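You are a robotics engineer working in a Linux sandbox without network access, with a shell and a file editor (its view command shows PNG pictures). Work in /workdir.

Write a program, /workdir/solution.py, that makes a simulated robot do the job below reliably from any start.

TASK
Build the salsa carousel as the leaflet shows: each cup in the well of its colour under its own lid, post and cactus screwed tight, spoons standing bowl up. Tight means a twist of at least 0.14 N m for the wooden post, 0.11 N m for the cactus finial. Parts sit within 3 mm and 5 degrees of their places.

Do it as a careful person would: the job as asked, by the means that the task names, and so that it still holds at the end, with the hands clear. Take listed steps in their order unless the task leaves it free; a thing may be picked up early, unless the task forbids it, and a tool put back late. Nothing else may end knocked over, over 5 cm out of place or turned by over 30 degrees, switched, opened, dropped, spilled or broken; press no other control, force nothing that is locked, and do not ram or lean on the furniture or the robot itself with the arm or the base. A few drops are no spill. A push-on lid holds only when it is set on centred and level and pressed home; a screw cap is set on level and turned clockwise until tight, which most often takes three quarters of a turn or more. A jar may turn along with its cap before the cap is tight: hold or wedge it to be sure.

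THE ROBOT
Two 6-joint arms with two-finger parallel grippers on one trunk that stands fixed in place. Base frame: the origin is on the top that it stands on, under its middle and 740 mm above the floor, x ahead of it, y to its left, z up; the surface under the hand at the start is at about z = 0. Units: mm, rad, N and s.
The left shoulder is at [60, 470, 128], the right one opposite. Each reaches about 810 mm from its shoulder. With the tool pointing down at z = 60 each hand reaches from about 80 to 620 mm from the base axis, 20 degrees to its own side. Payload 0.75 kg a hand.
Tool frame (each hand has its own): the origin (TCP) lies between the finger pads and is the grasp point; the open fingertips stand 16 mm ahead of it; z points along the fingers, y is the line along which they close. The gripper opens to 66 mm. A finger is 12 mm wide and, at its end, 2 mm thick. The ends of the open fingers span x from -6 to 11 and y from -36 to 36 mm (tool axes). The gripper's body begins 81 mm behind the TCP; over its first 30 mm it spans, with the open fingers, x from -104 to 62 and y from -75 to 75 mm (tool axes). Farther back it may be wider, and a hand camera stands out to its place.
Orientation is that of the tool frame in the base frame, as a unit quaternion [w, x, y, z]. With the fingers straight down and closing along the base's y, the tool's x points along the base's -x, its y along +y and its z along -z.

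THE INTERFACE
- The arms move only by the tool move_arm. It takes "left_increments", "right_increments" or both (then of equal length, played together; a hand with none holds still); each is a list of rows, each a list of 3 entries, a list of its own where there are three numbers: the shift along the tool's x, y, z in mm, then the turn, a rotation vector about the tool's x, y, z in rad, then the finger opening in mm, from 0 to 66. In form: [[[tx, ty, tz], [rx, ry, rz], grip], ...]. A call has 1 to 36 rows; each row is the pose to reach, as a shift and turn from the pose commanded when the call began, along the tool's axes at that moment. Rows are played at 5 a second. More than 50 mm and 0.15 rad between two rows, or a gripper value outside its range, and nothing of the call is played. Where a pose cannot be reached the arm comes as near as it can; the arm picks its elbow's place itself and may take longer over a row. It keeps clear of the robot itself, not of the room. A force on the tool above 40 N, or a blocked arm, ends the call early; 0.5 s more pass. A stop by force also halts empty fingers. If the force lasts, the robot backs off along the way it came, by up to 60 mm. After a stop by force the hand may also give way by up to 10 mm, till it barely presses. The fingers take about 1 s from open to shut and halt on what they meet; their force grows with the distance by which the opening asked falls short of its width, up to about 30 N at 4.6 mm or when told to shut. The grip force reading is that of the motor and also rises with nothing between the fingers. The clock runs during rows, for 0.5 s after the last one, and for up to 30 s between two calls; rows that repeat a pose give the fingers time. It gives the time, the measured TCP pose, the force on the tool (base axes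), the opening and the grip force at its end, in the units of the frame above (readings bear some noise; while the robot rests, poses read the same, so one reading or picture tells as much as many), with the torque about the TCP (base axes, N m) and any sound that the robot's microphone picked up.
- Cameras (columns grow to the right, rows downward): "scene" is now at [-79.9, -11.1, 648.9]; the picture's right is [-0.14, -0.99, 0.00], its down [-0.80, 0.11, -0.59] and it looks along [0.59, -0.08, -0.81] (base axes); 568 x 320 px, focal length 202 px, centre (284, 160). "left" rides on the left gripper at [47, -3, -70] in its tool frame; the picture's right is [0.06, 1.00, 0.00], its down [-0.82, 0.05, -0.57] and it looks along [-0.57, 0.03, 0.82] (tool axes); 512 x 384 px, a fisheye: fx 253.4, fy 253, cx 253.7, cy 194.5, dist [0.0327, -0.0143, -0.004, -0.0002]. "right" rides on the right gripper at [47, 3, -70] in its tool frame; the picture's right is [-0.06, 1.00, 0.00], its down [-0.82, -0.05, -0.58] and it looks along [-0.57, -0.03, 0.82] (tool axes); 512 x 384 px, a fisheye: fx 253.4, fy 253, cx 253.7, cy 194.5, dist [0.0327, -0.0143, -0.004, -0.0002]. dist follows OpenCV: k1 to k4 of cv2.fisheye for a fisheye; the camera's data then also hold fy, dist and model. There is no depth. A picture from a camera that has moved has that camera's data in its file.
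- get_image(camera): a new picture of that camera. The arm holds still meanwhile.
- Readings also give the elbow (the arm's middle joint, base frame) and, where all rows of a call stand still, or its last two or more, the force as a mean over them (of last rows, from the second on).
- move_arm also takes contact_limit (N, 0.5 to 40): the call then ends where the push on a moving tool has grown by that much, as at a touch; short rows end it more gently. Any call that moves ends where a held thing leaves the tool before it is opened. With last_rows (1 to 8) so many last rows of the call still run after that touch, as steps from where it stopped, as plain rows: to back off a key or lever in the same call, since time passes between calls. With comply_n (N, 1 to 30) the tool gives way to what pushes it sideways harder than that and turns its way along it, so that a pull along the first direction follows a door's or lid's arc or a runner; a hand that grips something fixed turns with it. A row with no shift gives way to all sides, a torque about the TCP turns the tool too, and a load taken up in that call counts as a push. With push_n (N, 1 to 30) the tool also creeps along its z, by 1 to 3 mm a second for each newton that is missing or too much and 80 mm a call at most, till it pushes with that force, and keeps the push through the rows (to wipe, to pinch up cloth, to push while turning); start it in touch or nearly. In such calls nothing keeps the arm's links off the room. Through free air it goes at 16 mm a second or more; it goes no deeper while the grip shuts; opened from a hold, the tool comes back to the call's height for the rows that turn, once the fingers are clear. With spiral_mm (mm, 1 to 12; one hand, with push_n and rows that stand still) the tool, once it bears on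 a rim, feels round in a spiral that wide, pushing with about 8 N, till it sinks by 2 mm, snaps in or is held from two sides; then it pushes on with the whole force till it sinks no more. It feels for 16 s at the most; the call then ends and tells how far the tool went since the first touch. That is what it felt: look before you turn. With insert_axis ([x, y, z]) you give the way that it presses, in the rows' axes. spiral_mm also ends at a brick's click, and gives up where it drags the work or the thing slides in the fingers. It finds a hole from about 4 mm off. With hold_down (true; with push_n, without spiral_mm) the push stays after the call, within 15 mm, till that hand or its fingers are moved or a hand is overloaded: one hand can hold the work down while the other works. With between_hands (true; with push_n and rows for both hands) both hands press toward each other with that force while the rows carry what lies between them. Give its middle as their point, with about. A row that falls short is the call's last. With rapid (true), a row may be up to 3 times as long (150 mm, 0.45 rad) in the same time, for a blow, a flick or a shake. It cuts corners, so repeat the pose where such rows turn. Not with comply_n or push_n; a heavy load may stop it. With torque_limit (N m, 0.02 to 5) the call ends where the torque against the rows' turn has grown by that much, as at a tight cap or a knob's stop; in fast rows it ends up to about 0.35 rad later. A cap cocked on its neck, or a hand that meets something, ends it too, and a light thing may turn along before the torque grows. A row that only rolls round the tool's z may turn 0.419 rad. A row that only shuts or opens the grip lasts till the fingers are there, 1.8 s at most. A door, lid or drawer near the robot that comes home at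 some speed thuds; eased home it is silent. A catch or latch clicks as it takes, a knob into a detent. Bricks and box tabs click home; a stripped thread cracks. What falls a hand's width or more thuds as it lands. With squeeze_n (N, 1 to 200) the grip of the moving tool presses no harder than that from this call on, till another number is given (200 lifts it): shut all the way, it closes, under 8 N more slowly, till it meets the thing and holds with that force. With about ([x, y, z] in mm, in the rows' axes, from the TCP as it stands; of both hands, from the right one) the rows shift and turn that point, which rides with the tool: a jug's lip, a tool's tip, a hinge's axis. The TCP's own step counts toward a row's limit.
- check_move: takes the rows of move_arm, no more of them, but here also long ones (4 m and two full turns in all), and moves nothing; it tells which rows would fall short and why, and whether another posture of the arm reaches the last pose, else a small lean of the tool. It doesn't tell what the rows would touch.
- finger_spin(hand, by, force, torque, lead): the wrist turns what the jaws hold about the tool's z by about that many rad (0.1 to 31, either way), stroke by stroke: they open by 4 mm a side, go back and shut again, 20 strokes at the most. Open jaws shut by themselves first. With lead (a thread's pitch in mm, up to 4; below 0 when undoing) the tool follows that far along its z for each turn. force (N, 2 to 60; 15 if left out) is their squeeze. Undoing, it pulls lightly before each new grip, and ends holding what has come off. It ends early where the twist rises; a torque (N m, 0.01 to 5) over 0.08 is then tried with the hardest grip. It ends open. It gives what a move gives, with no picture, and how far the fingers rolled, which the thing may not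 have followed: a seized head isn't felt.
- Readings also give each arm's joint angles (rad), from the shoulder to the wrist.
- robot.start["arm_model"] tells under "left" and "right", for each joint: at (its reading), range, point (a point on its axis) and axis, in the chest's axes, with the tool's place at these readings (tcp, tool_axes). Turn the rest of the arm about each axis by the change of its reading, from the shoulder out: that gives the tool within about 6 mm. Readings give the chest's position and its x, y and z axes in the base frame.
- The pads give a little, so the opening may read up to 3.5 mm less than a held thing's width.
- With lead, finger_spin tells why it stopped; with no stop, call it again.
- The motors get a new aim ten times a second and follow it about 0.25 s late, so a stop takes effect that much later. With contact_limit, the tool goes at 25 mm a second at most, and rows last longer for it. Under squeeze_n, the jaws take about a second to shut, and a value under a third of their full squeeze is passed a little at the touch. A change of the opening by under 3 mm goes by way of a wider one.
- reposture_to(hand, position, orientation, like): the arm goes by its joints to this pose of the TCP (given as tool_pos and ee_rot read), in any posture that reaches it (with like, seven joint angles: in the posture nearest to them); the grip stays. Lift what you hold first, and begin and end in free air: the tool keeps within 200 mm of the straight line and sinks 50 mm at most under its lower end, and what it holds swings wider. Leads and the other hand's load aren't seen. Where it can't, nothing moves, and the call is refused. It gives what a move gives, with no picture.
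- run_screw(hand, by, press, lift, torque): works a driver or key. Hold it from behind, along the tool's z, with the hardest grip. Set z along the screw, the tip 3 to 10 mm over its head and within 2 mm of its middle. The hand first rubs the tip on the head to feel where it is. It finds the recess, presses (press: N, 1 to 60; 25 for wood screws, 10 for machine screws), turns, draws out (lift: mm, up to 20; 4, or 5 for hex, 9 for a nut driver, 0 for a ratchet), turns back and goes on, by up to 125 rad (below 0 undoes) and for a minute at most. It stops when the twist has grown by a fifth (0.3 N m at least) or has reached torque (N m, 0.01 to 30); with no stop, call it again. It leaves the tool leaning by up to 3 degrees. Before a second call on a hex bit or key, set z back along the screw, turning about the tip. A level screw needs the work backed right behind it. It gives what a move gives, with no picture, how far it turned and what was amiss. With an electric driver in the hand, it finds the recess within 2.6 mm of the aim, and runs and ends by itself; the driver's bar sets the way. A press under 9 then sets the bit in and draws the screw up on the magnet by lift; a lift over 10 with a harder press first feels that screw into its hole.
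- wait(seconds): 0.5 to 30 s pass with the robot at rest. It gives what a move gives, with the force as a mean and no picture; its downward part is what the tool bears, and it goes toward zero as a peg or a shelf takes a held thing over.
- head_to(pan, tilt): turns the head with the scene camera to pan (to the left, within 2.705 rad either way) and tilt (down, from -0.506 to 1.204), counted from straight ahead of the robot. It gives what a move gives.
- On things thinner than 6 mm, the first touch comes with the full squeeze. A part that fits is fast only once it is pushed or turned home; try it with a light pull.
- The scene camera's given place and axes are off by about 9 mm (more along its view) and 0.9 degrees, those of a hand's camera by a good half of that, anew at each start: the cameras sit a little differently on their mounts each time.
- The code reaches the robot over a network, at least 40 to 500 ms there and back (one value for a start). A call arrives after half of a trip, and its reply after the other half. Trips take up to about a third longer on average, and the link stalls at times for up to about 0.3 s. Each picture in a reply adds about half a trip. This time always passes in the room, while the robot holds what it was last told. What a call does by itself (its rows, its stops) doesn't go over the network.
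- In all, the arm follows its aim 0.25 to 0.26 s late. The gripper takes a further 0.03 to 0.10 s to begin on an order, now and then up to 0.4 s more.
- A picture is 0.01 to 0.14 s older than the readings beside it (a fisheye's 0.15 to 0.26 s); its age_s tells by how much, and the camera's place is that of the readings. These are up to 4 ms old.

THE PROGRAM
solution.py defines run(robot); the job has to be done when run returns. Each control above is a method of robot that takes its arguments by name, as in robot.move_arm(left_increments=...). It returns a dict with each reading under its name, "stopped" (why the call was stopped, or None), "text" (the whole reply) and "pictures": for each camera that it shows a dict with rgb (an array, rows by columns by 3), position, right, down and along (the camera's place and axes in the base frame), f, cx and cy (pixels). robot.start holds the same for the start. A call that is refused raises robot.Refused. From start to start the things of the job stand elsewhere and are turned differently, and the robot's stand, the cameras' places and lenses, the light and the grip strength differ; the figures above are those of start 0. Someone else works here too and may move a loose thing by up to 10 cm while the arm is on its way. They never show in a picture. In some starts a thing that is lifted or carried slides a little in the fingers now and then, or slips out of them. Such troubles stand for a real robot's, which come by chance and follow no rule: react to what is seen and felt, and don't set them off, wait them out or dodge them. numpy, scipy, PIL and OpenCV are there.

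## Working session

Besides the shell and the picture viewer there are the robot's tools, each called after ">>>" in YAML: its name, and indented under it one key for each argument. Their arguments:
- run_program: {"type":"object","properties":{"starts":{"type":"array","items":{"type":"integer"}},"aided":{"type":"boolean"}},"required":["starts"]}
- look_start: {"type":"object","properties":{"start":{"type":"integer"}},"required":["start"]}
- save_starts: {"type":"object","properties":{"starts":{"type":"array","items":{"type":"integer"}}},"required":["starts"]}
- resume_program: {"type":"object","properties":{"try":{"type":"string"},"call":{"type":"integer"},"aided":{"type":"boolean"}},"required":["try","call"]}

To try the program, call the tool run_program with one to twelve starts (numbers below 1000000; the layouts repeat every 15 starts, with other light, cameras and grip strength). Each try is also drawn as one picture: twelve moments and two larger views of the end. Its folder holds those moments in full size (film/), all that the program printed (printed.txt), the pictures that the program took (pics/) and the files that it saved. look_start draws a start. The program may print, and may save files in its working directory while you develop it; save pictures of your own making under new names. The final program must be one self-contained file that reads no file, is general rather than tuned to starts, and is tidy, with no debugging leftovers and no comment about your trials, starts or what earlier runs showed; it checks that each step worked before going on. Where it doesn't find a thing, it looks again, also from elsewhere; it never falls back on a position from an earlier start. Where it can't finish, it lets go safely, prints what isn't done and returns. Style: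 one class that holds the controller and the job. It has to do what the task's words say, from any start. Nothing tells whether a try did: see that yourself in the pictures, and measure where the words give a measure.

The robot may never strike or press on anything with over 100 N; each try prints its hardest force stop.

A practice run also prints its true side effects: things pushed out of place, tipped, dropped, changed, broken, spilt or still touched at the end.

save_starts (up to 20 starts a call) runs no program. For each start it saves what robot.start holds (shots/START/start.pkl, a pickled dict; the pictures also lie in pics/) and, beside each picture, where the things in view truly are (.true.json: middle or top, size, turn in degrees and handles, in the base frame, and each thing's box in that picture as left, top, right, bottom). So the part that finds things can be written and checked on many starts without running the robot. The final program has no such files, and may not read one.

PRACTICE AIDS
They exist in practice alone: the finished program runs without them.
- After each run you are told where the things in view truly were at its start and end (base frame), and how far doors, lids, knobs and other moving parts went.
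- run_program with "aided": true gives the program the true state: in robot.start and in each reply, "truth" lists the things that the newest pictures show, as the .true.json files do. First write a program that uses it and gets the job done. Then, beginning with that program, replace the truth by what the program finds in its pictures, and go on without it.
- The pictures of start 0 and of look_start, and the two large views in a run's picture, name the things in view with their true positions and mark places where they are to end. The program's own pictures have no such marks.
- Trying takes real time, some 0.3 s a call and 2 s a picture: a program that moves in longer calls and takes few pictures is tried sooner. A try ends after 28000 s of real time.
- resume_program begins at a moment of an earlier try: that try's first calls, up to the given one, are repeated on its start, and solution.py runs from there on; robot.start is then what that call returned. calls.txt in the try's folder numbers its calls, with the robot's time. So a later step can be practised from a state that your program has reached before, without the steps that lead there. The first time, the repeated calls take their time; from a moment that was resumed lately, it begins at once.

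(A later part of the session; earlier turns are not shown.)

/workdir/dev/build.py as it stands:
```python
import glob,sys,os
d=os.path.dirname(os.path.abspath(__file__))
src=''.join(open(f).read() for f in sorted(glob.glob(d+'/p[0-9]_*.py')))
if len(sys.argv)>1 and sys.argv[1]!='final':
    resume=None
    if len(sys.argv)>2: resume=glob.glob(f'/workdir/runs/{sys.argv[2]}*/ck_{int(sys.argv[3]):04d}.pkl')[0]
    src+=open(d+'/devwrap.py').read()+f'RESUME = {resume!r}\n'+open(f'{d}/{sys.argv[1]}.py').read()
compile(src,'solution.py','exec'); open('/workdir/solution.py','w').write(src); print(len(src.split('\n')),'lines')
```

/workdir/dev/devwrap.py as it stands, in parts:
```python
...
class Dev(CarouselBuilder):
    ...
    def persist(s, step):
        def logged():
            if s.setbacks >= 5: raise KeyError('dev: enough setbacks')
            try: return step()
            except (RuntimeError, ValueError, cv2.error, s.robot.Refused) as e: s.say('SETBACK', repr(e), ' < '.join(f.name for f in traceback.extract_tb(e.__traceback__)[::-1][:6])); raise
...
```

```bash
cd /workdir/dev; cat p2_vision.py
```

```text
# ---------------------------------------------------------------------------------------------
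# Vision. Things are found by matching drawn templates, and measured by fitting their edges.
# A scene is a list of (body, pose).

OPPONENT = np.array([[0.25, 0.25, 0.25], [0.71, -0.71, 0], [0.41, 0.41, -0.82]], np.float32)
RGB = np.array(list(COLOURS.values()), np.float32)
TABLE_LOW, TABLE_HIGH = np.array([-60, -620]), np.array([660, 650])


def tint(rgb):
    """Log brightness and two hues that hardly change with the light."""
    total = rgb.sum(-1, keepdims=True) + 40
    return np.concatenate([0.2 * np.log(total), rgb @ OPPONENT[1:].T * 2 / total], -1).astype(np.float32)


TINTS = tint(RGB) - tint(RGB[0])


def make_view(picture):
    rgb = np.asarray(picture["rgb"]).astype(np.float32)
    axes = rotation_of(np.stack([picture["right"], picture["down"], picture["along"]], 1))
    dist = picture["dist"] if picture.get("model") == "fisheye" else None
    unlit = cv2.morphologyEx((cv2.blur(rgb, (5, 5)).max(2) < 9).astype(np.uint8), cv2.MORPH_OPEN, np.ones((9, 9)))
    return SimpleNamespace(
        pose=pose(picture["position"], axes), rgb=rgb, dist=dist, blind=cv2.dilate(unlit, np.ones((11, 11))) > 0,
        focal=np.array([picture["f"], picture.get("fy", picture["f"])]), centre=np.array([picture["cx"], picture["cy"]]))


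def fisheye_stretch(dist, angle):
    square = angle * angle
    return 1 + square * (dist[0] + square * (dist[1] + square * (dist[2] + square * dist[3])))


def project(view, points):
    local = (points - view.pose[:3, 3]) @ view.pose[:3, :3]
    if view.dist is None:
        return view.centre + view.focal * local[..., :2] / np.maximum(local[..., 2:], 1e-3)
    radius = np.hypot(local[..., :1], local[..., 1:2]) + 1e-9
    angle = np.minimum(np.arctan2(radius, local[..., 2:]), 1.6)
    return view.centre + view.focal * local[..., :2] / radius * angle * fisheye_stretch(view.dist, angle)


def rays(view, pixels):
    plane = (np.asarray(pixels, float) - view.centre) / view.focal
    radius = np.hypot(plane[..., :1], plane[..., 1:]) + 1e-12
    angle = np.arctan(radius) if view.dist is None else np.minimum(radius, 1.6)
    for _ in range(0 if view.dist is None else 3):
        angle = np.minimum(radius / fisheye_stretch(view.dist, angle), 1.6)
    return np.concatenate([plane * np.sin(angle) / radius, np.cos(angle)], -1) @ view.pose[:3, :3].T


def at_height(view, pixels, height):
    direction, eye = rays(view, pixels), view.pose[:3, 3]
    return eye + direction * (height - eye[2]) / np.minimum(direction[..., 2:], -1e-3)


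def on_table(points):
    return ((points[..., :2] > TABLE_LOW) & (points[..., :2] < TABLE_HIGH)).all(-1)


def pixel_grid(left, top, columns, rows, step):
    return np.stack(np.meshgrid(left + step * np.arange(columns), top + step * np.arange(rows)), -1)


def visible(view, pixels):
    rows, columns = view.blind.shape
    x, y = pixels[..., 0], pixels[..., 1]
    blind = view.blind[np.clip(y, 0, rows - 1).astype(int), np.clip(x, 0, columns - 1).astype(int)]
    return (x > 2) & (x < columns - 3) & (y > 2) & (y < rows - 3) & ~blind


def blind_out(view, points, margin, spared=0):
    """Leaves the hull of these points out of every measurement, but for the spared pixels."""
    ahead = points[(points - view.pose[:3, 3]) @ view.pose[:3, 2] > 5]
    if len(ahead) > 2:
        mask = np.zeros(view.blind.shape, np.uint8)
        hull = cv2.convexHull(np.clip(project(view, ahead), -3000, 3000).round().astype(np.int32))
        view.blind = view.blind | (cv2.dilate(cv2.fillConvexPoly(mask, hull, 1), np.ones((2 * margin + 1,) * 2)) > spared)


def develop(view):
    """Evens out the light and the colour cast, taking the bare table as grey."""
    small, (rows, columns) = view.rgb[2::4, 2::4], view.blind.shape
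    places, hue = at_height(view, pixel_grid(2, 2, small.shape[1], small.shape[0], 4), 0), tint(small)
    bare = on_table(places) & ~view.blind[2::4, 2::4] & (np.hypot(hue[..., 1], hue[..., 2]) < 0.12)
    if bare.sum() < 100:
        bare = ~view.blind[2::4, 2::4]
    bare &= small.sum(2) > 0.55 * np.percentile(small.sum(2)[bare], 70)
    view.rgb = view.rgb * (RGB[0] / np.maximum(np.median(small[bare], 0), 20))
    view.image, hue = view.rgb @ OPPONENT.T, tint(view.rgb[2::4, 2::4])
    weight = (bare & (np.hypot(hue[..., 1], hue[..., 2]) < 0.05)).astype(np.float32)
    _, patches, details, _ = cv2.connectedComponentsWithStats(cv2.erode(weight, np.ones((2, 2))).astype(np.uint8))
    wide = (patches > 0) & (details[patches, cv2.CC_STAT_AREA] > 60)
    view.table = cv2.convexHull(np.vstack([places[wide][:, :2], view.pose[:2, 3]]).astype(np.float32))
    ground = cv2.GaussianBlur((hue - tint(RGB[0])) * weight[..., None], (0, 0), 5)
    ground /= cv2.GaussianBlur(weight, (0, 0), 5)[..., None] + 0.02
    view.tint = (tint(view.rgb) - tint(RGB[0]) - cv2.resize(ground, (columns, rows))) * ~view.blind[..., None]
    smooth = cv2.GaussianBlur(view.image, (0, 0), 1.0)
    view.slope = np.stack(np.gradient(smooth, axis=(1, 0)), 2) * ~view.blind[..., None, None]


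def off_table(view, point):
    """How far a point lies outside the table, as the picture shows it."""
    return max(-cv2.pointPolygonTest(view.table, (float(point[0]), float(point[1])), True), 0)


def hit_piece(piece, origin, directions):
    """Distance along each ray to the piece and the material there, in the piece's frame."""
    with np.errstate(all="ignore"):
        if piece.outline is None:
            planes = np.stack([(-piece.half - origin) / directions, (piece.half - origin) / directions])
            enter, leave = planes.min(0).max(1), planes.max(0).min(1)
            return np.where((enter < leave) & (enter > 0), enter, np.inf), np.full(len(enter), piece.material)
        (r0, z0), (r1, z1), rise = piece.outline[:-1].T, piece.outline[1:].T, directions[:, 2:]
        slope = (r1 - r0) / np.where(z0 == z1, 1, z1 - z0)
        radius = r0 + slope * (origin[2] - z0)
        flat, across = (directions[:, :2] ** 2).sum(1)[:, None], (directions[:, :2] @ origin[:2])[:, None]
        a, b = flat - (slope * rise) ** 2, across - radius * slope * rise
        root = np.sqrt(b * b - a * (origin[:2] @ origin[:2] - radius ** 2))
        depth = np.full(a.shape, np.inf)
        for t in ((-b - root) / a, (-b + root) / a):
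            height = origin[2] + t * rise
            depth = np.where((t > 0) & (t < depth) & ((height - z0) * (height - z1) <= 0), t, depth)
        t = (z0 - origin[2]) / rise
        r = np.sqrt(origin[:2] @ origin[:2] + 2 * t * across + t * t * flat)
        depth = np.where(z0 == z1, np.where((t > 0) & ((r - r0) * (r - r1) <= 0), t, np.inf), depth)
    return depth.min(1), piece.material[depth.argmin(1)]


def cast(view, sights, scene):
    """The material, the number of the body and its distance along each of these lines of sight."""
    eye, directions = view.pose[:3, 3], sights.reshape(-1, 3)
    depth = np.full(len(directions), np.inf)
    material, owner = np.zeros(len(depth), int), np.full(len(depth), -1)

    def passing(chosen, centre, radius):
        offset = centre - eye
        return chosen[offset @ offset - (directions[chosen] @ offset) ** 2 < radius ** 2]

    for number, (body, where) in enumerate(scene):
        near = passing(np.arange(len(depth)), apply(where, body.middle), body.bound)
        for piece in body.pieces if len(near) else ():
            frame = where @ piece.pose
            hits = passing(near, frame[:3, 3], np.linalg.norm(piece.half))
            if len(hits):
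                found, made_of = hit_piece(piece, (eye - frame[:3, 3]) @ frame[:3, :3], directions[hits] @ frame[:3, :3])
                closer = found < depth[hits]
                hits = hits[closer]
                depth[hits], material[hits], owner[hits] = found[closer], made_of[closer], number
    return [array.reshape(sights.shape[:-1]) for array in (material, owner, depth)]


def line_points(start, end, step):
    count = int(np.clip(np.linalg.norm(end - start) / step + 0.7, 1, 60))
    return start + ((np.arange(count) + 0.5) / count)[:, None] * (end - start), np.tile(unit(end - start), (count, 1))


def piece_contour(piece, eye, step):
    """Runs of points, with their tangents, where a piece may show an edge."""
    if piece.outline is None:
        corners = np.array(list(product((-1, 1), repeat=3)))
        return [line_points(a * piece.half, b * piece.half, step)
                for a, b in combinations(corners, 2) if (a != b).sum() == 1]
    runs = []
    for radius, height in piece.outline[piece.outline[:, 0] > 0]:
        angles = np.linspace(0, 2 * np.pi, int(np.clip(2 * np.pi * radius / step, 12, 160)), endpoint=False)
        outward = np.stack([np.cos(angles), np.sin(angles), 0 * angles], 1)
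        runs.append((radius * outward + height * UP, outward[:, [1, 0, 2]] * [-1, 1, 0]))
    for (r0, z0), (r1, z1) in zip(piece.outline[:-1], piece.outline[1:]):
        cosine = (r0 + (r1 - r0) * (eye[2] - z0) / (z1 - z0)) / (np.hypot(*eye[:2]) + 1e-9) if z0 != z1 else 1
        for side in (-1, 1) if abs(cosine) < 1 else ():
            outward = level(heading(eye) + side * np.arccos(cosine))
            runs.append(line_points(r0 * outward + z0 * UP, r1 * outward + z1 * UP, step))
    return runs


def edge_normals(view, points, tangents):
    pixels = project(view, points)
    along = unit(project(view, points + 0.05 * tangents) - pixels)
    return pixels, along[:, ::-1] * [1, -1]


def body_edges(view, body, where, others):
    """The edges that a body should show, each with the step in colour across it."""
    eye, points, tangents = view.pose[:3, 3], [], []
    step = min(np.linalg.norm(apply(where, body.middle) - eye) * 4 / view.focal[0], body.bound / 6)
    for piece in body.pieces:
        for run, along in piece_contour(piece, apply(inverse(where @ piece.pose), eye), step):
            points.append(apply(piece.pose, run))
            tangents.append(along @ piece.pose[:3, :3].T)
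    points = np.vstack(points)
    pixels, normals = edge_normals(view, apply(where, points), np.vstack(tangents) @ where[:3, :3].T)
    seen = visible(view, pixels)
    points, pixels, normals = points[seen], pixels[seen], normals[seen]
    sides = np.stack([-normals, normals])
    material, owner, depth = cast(view, rays(view, pixels + 0.15 * sides), [(body, where), *others])
    x, y = (pixels + 1.5 * sides).round().astype(int).T
    glare = (view.rgb[y, x].min(2).T > 210) & (owner == 0) & (RGB[material].sum(2) < 600)
    contrast = (RGB[material[1]] - RGB[material[0]]) @ OPPONENT.T
    distance = np.linalg.norm(apply(where, points) - eye, axis=1)
    real = ((np.linalg.norm(contrast, axis=1) > 18) & (material != MATERIAL["mixed"]).all(0) & ~glare.any(0)
            & (np.where(owner == 0, depth, np.inf).min(0) < np.inf) & (depth.min(0) > distance - 6))
    return SimpleNamespace(points=points[real], normals=normals[real], contrast=unit(contrast[real]))


def edge_strength(slope, contrast):
    """How much of a slope is the expected one. A shadow may hide the step in brightness, but not that in hue."""
    hue = contrast[..., 1:]
    strengths = [np.maximum((seen * wanted).sum(-1), 0) ** 2 / (np.linalg.norm(seen, axis=-1) + 1e-6) for seen, wanted in (
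        (slope, contrast), (slope[..., 1:], unit(hue) * (np.linalg.norm(hue, axis=-1, keepdims=True) > 0.5)))]
    return np.maximum(strengths[0], 1.1 * strengths[1])


def seek_edges(view, pixels, edges, reach):
    """How far along each normal the likeliest edge lies, and how strong it is."""
    pitch = 0.5 if reach < 5 else 1.0
    offsets = np.arange(-reach - 2 * pitch, reach + 2.01 * pitch, pitch)
    line = pixels[:, None] + offsets[None, :, None] * edges.normals[:, None]
    profile = 0
    for aside in (-1, 0, 1):
        where = (line + aside * (edges.normals[:, None, ::-1] * [-1, 1])).astype(np.float32)
        profile = profile + cv2.remap(view.image, where, None, cv2.INTER_CUBIC, borderMode=cv2.BORDER_REPLICATE) / 3
    slope = (profile[:, 2:] - profile[:, :-2]) / (2 * pitch)
    strength = edge_strength(slope, edges.contrast[:, None])
    before, at, after = strength[:, :-2], strength[:, 1:-1], strength[:, 2:]
    score = at * ((at >= after) & (at > before) & visible(view, line[:, 2:-2])) * np.exp(-0.5 * (offsets[2:-2] / reach) ** 2)
    best = np.arange(len(pixels)), score.argmax(1)
    curve = np.minimum(before[best] - 2 * at[best] + after[best], -1e-6)
    return offsets[2:-2][best[1]] + 0.5 * pitch * np.clip((before[best] - after[best]) / curve, -1, 1), score[best]


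def pixel_jacobian(view, points, about):
    """The pixels of some points, and how a twist about a point moves them."""
    pixels = project(view, points)
    shift = np.stack([project(view, points + 0.01 * axis) - pixels for axis in np.eye(3)], 2) * 100
    return pixels, np.concatenate([shift, np.cross((points - about)[:, None], shift)], 2)


def best_shift(view, pixels, edges, spread):
    """The shift in the picture, likely under this spread, at which the edges show best."""
    reach = int(min(3 * np.sqrt(spread.diagonal().max()), 44) / 2) + 1
    shifts = pixel_grid(-2 * reach, -2 * reach, 2 * reach + 1, 2 * reach + 1, 2).reshape(-1, 2)
    few = slice(None, None, len(pixels) // 90 + 1)
    spots = np.clip(pixels[few].round().astype(int) + shifts[:, None], 0, np.array(view.blind.shape[::-1]) - 1)
    slope = np.einsum("snac,na->snc", view.slope[spots[..., 1], spots[..., 0]], edges.normals[few].astype(np.float32))
    match = edge_strength(slope, edges.contrast[few])
    match /= match + 5
    return shifts[np.argmax(match.mean(1) - 0.006 * (shifts @ np.linalg.inv(spread) * shifts).sum(1))]


def fit_pose(view, find_edges, where, spread, coarse=(7,)):
    """Fits a pose, known to within this covariance of its twist, to the edges in the picture.

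    Gives the pose, the information that the picture holds on it, and the share of edges that showed.
    """
    first, edges, prior = where, find_edges(where), np.linalg.inv(spread)
    result = SimpleNamespace(pose=where, information=None, share=0.0)
    if len(edges.points) < 12:
        return result
    pixels, jacobian = pixel_jacobian(view, apply(where, edges.points), where[:3, 3])
    mean = jacobian.mean(0)
    blur, reaches = mean @ spread @ mean.T + 0.25 * np.eye(2), (4, 2.5, 2)
    if blur.diagonal().max() > 3:
        where = twisted(where, spread @ mean.T @ np.linalg.solve(blur, best_shift(view, pixels, edges, blur)))
        reaches = (*coarse, *reaches)
    for reach in reaches:
        if reach > 2 and where is not first:
            edges = find_edges(where)
        if len(edges.points) < 12:
            return result
        pixels = project(view, apply(where, edges.points))
        offsets, strength = seek_edges(view, pixels, edges, reach)
        target, trust = pixels + offsets[:, None] * edges.normals, np.clip(strength / 3 - 1, 0, 1)
        for scale in (reach / 2, reach / 3, reach / 4):
            pixels, jacobian = pixel_jacobian(view, apply(where, edges.points), where[:3, 3])
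            jacobian, miss = np.einsum("na,nak->nk", edges.normals, jacobian), ((target - pixels) * edges.normals).sum(1)
            weight = trust / (1 + (miss / scale) ** 2) / (2 * scale) ** 2
            information, pull = jacobian.T @ (jacobian * weight[:, None]), jacobian.T @ (weight * miss)
            step = np.linalg.solve(information + prior, pull - prior @ twist_between(first, where))
            where = twisted(where, step)
    return SimpleNamespace(pose=where, information=information, pull=pull - information @ step,
                           share=np.mean((trust > 0.5) & (abs(miss) < 1.2)))


def likeness(tints, colour):
    wanted = TINTS[MATERIAL[colour]]
    along = tints @ wanted / (wanted @ wanted)
    astray = np.linalg.norm(tints - along[..., None] * wanted, axis=-1) / np.linalg.norm(wanted)
    return np.clip(np.minimum(along, 1) - 1.5 * astray, 0, 1).astype(np.float32)


def colour_spots(view, colour, size, height, count):
    """Places on the table, at this height, that show the most of a colour."""
    columns, rows = (TABLE_HIGH - TABLE_LOW) // 3
    grid = np.dstack([pixel_grid(*TABLE_LOW, columns, rows, 3), np.full((rows, columns), height)])
    plan = cv2.remap(likeness(view.tint, colour) * ~view.blind, project(view, grid).astype(np.float32), None,
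                     cv2.INTER_LINEAR)
    plan = cv2.GaussianBlur(plan, (0, 0), size / 6, borderType=cv2.BORDER_CONSTANT)
    peaks = (plan == cv2.dilate(plan, np.ones((int(size / 3) * 2 + 1,) * 2))) & (plan > 0.02)
    return [spot for spot in grid[peaks][np.argsort(-plan[peaks])] if off_table(view, spot) < 20][:count]


def match_template(view, scene, reach):
    """Slides a drawing of the scene over the picture, up to reach mm. Gives the best score and shift."""
    body, where = scene[0]
    centre = apply(where, body.middle)
    corners = project(view, np.vstack([apply(place, shape.points) for shape, place in scene]))
    step = max(1, int(np.ptp(corners, axis=0).max() / 30))
    if step > 14:
        return 0.0, np.zeros(3)
    left, top = np.floor(corners.min(0)) - 5 * step
    columns, rows = (np.ptp(corners, axis=0) / step).astype(int) + 11
    sights = rays(view, pixel_grid(left - step / 4, top - step / 4, 2 * columns, 2 * rows, step / 2))
    material, owner, _ = cast(view, sights, scene)
    drawing = cv2.GaussianBlur(cv2.resize(TINTS[material], (columns, rows), interpolation=cv2.INTER_AREA), (0, 0), 0.6)
    support = sum(cv2.dilate((owner[::2, ::2] >= 0).astype(np.float32), np.ones((size, size))) for size in (5, 11)) / 2
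    slack = int(np.clip(reach * view.focal[0] / np.linalg.norm(centre - view.pose[:3, 3]) / step, 2, 40))
    fine = pixel_grid(left - (slack + 0.25) * step, top - (slack + 0.25) * step,
                      2 * (columns + 2 * slack), 2 * (rows + 2 * slack), step / 2).astype(np.float32)
    patch, shown = (cv2.resize(layer, None, fx=0.5, fy=0.5, interpolation=cv2.INTER_AREA) for layer in (
        cv2.remap(view.tint, fine, None, cv2.INTER_LINEAR), visible(view, fine).astype(np.float32)))
    energy = (cv2.matchTemplate((patch ** 2).sum(2) * shown, support, cv2.TM_CCORR)
              + cv2.matchTemplate(0.4 + 0.6 * shown, (drawing ** 2).sum(2), cv2.TM_CCORR))
    score = 2 * cv2.matchTemplate(patch * shown[..., None], drawing, cv2.TM_CCORR) / (energy + 1e-6)
    _, best, _, spot = cv2.minMaxLoc(score)
    return best, at_height(view, project(view, centre) + (np.array(spot) - slack) * step, centre[2]) - centre


def tester(view, scene, centre, radius, count):
    """A function that draws a body into the scene near a point, at count by count pixels.

    It gives how much the picture differs from the bare scene in the way that the drawing does, and how much that does.
    """
    reach = radius * view.focal[0] / np.linalg.norm(centre - view.pose[:3, 3])
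    pixels = pixel_grid(*(project(view, centre) - reach), count, count, 2 * reach / count).reshape(-1, 2)
    pixels = pixels[visible(view, pixels)]
    sights = rays(view, pixels)
    behind, _, far = cast(view, sights, scene)
    shown = view.tint[tuple(pixels.astype(int).T[::-1])] - TINTS[behind]

    def test(body, where):
        material, _, depth = cast(view, sights, [(body, where)])
        drawn = (TINTS[material] - TINTS[behind]) * (depth < far)[:, None]
        return (shown * drawn).sum(), (drawn ** 2).sum()

    return test


def fills(view, scene, body, where):
    """Whether a body's colour shows inside its outline. The rim of an open cup has much the same edges as its lid."""
    shown, drawn = tester(view, scene, apply(where, body.middle), body.bound, 24)(body, where)
    return drawn < 4 or shown > 0.2 * drawn


def explain(views, scene, body, centre, dice):
    """The pose near a point in which a body best explains several pictures, by a random search that narrows.

    None if it hardly shows there.
    """
    tests = [tester(view, scene, centre, 60 + body.bound, 64) for view in views]

    def judge(where):
        where = pose(max(-apply(where, body.points)[:, 2].min(), 0) * UP) @ where
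        return sum(np.dot(test(body, where), (1, -0.4)) for test in tests), where

    def improve(entry, size, tries):
        for step in dice.normal(size=(tries, 6)) * size * np.repeat([10, 0.7], 3):
            entry = max(entry, judge(twisted(entry[1], step, apply(entry[1], body.middle))), key=lambda each: each[0])
        return entry

    entries = [judge(pose(dice.uniform(centre * [1, 1, 0] - [45, 45, 0], centre * [1, 1, 0] + [45, 45, 110]),
                          turn(dice.normal(0, 2, 3))) @ pose(-body.middle)) for _ in range(500)]
    for kept, size in ((40, 1), (30, 0.7), (20, 0.5), (12, 0.3), (6, 0.2), (3, 0.12), (1, 0.07)):
        entries = [improve(entry, size, 160 // kept + 6) for entry in sorted(entries, key=lambda each: -each[0])[:kept]]
    return entries[0][1] if entries[0][0] > 5 else None
```

```bash
cd /workdir/dev; sed -i 's/if s.setbacks >= 5: raise/if s.setbacks >= 7: raise/' devwrap.py; cat s2.py | wc -c; python3 build.py s2
```

```text
0
2186 lines
```

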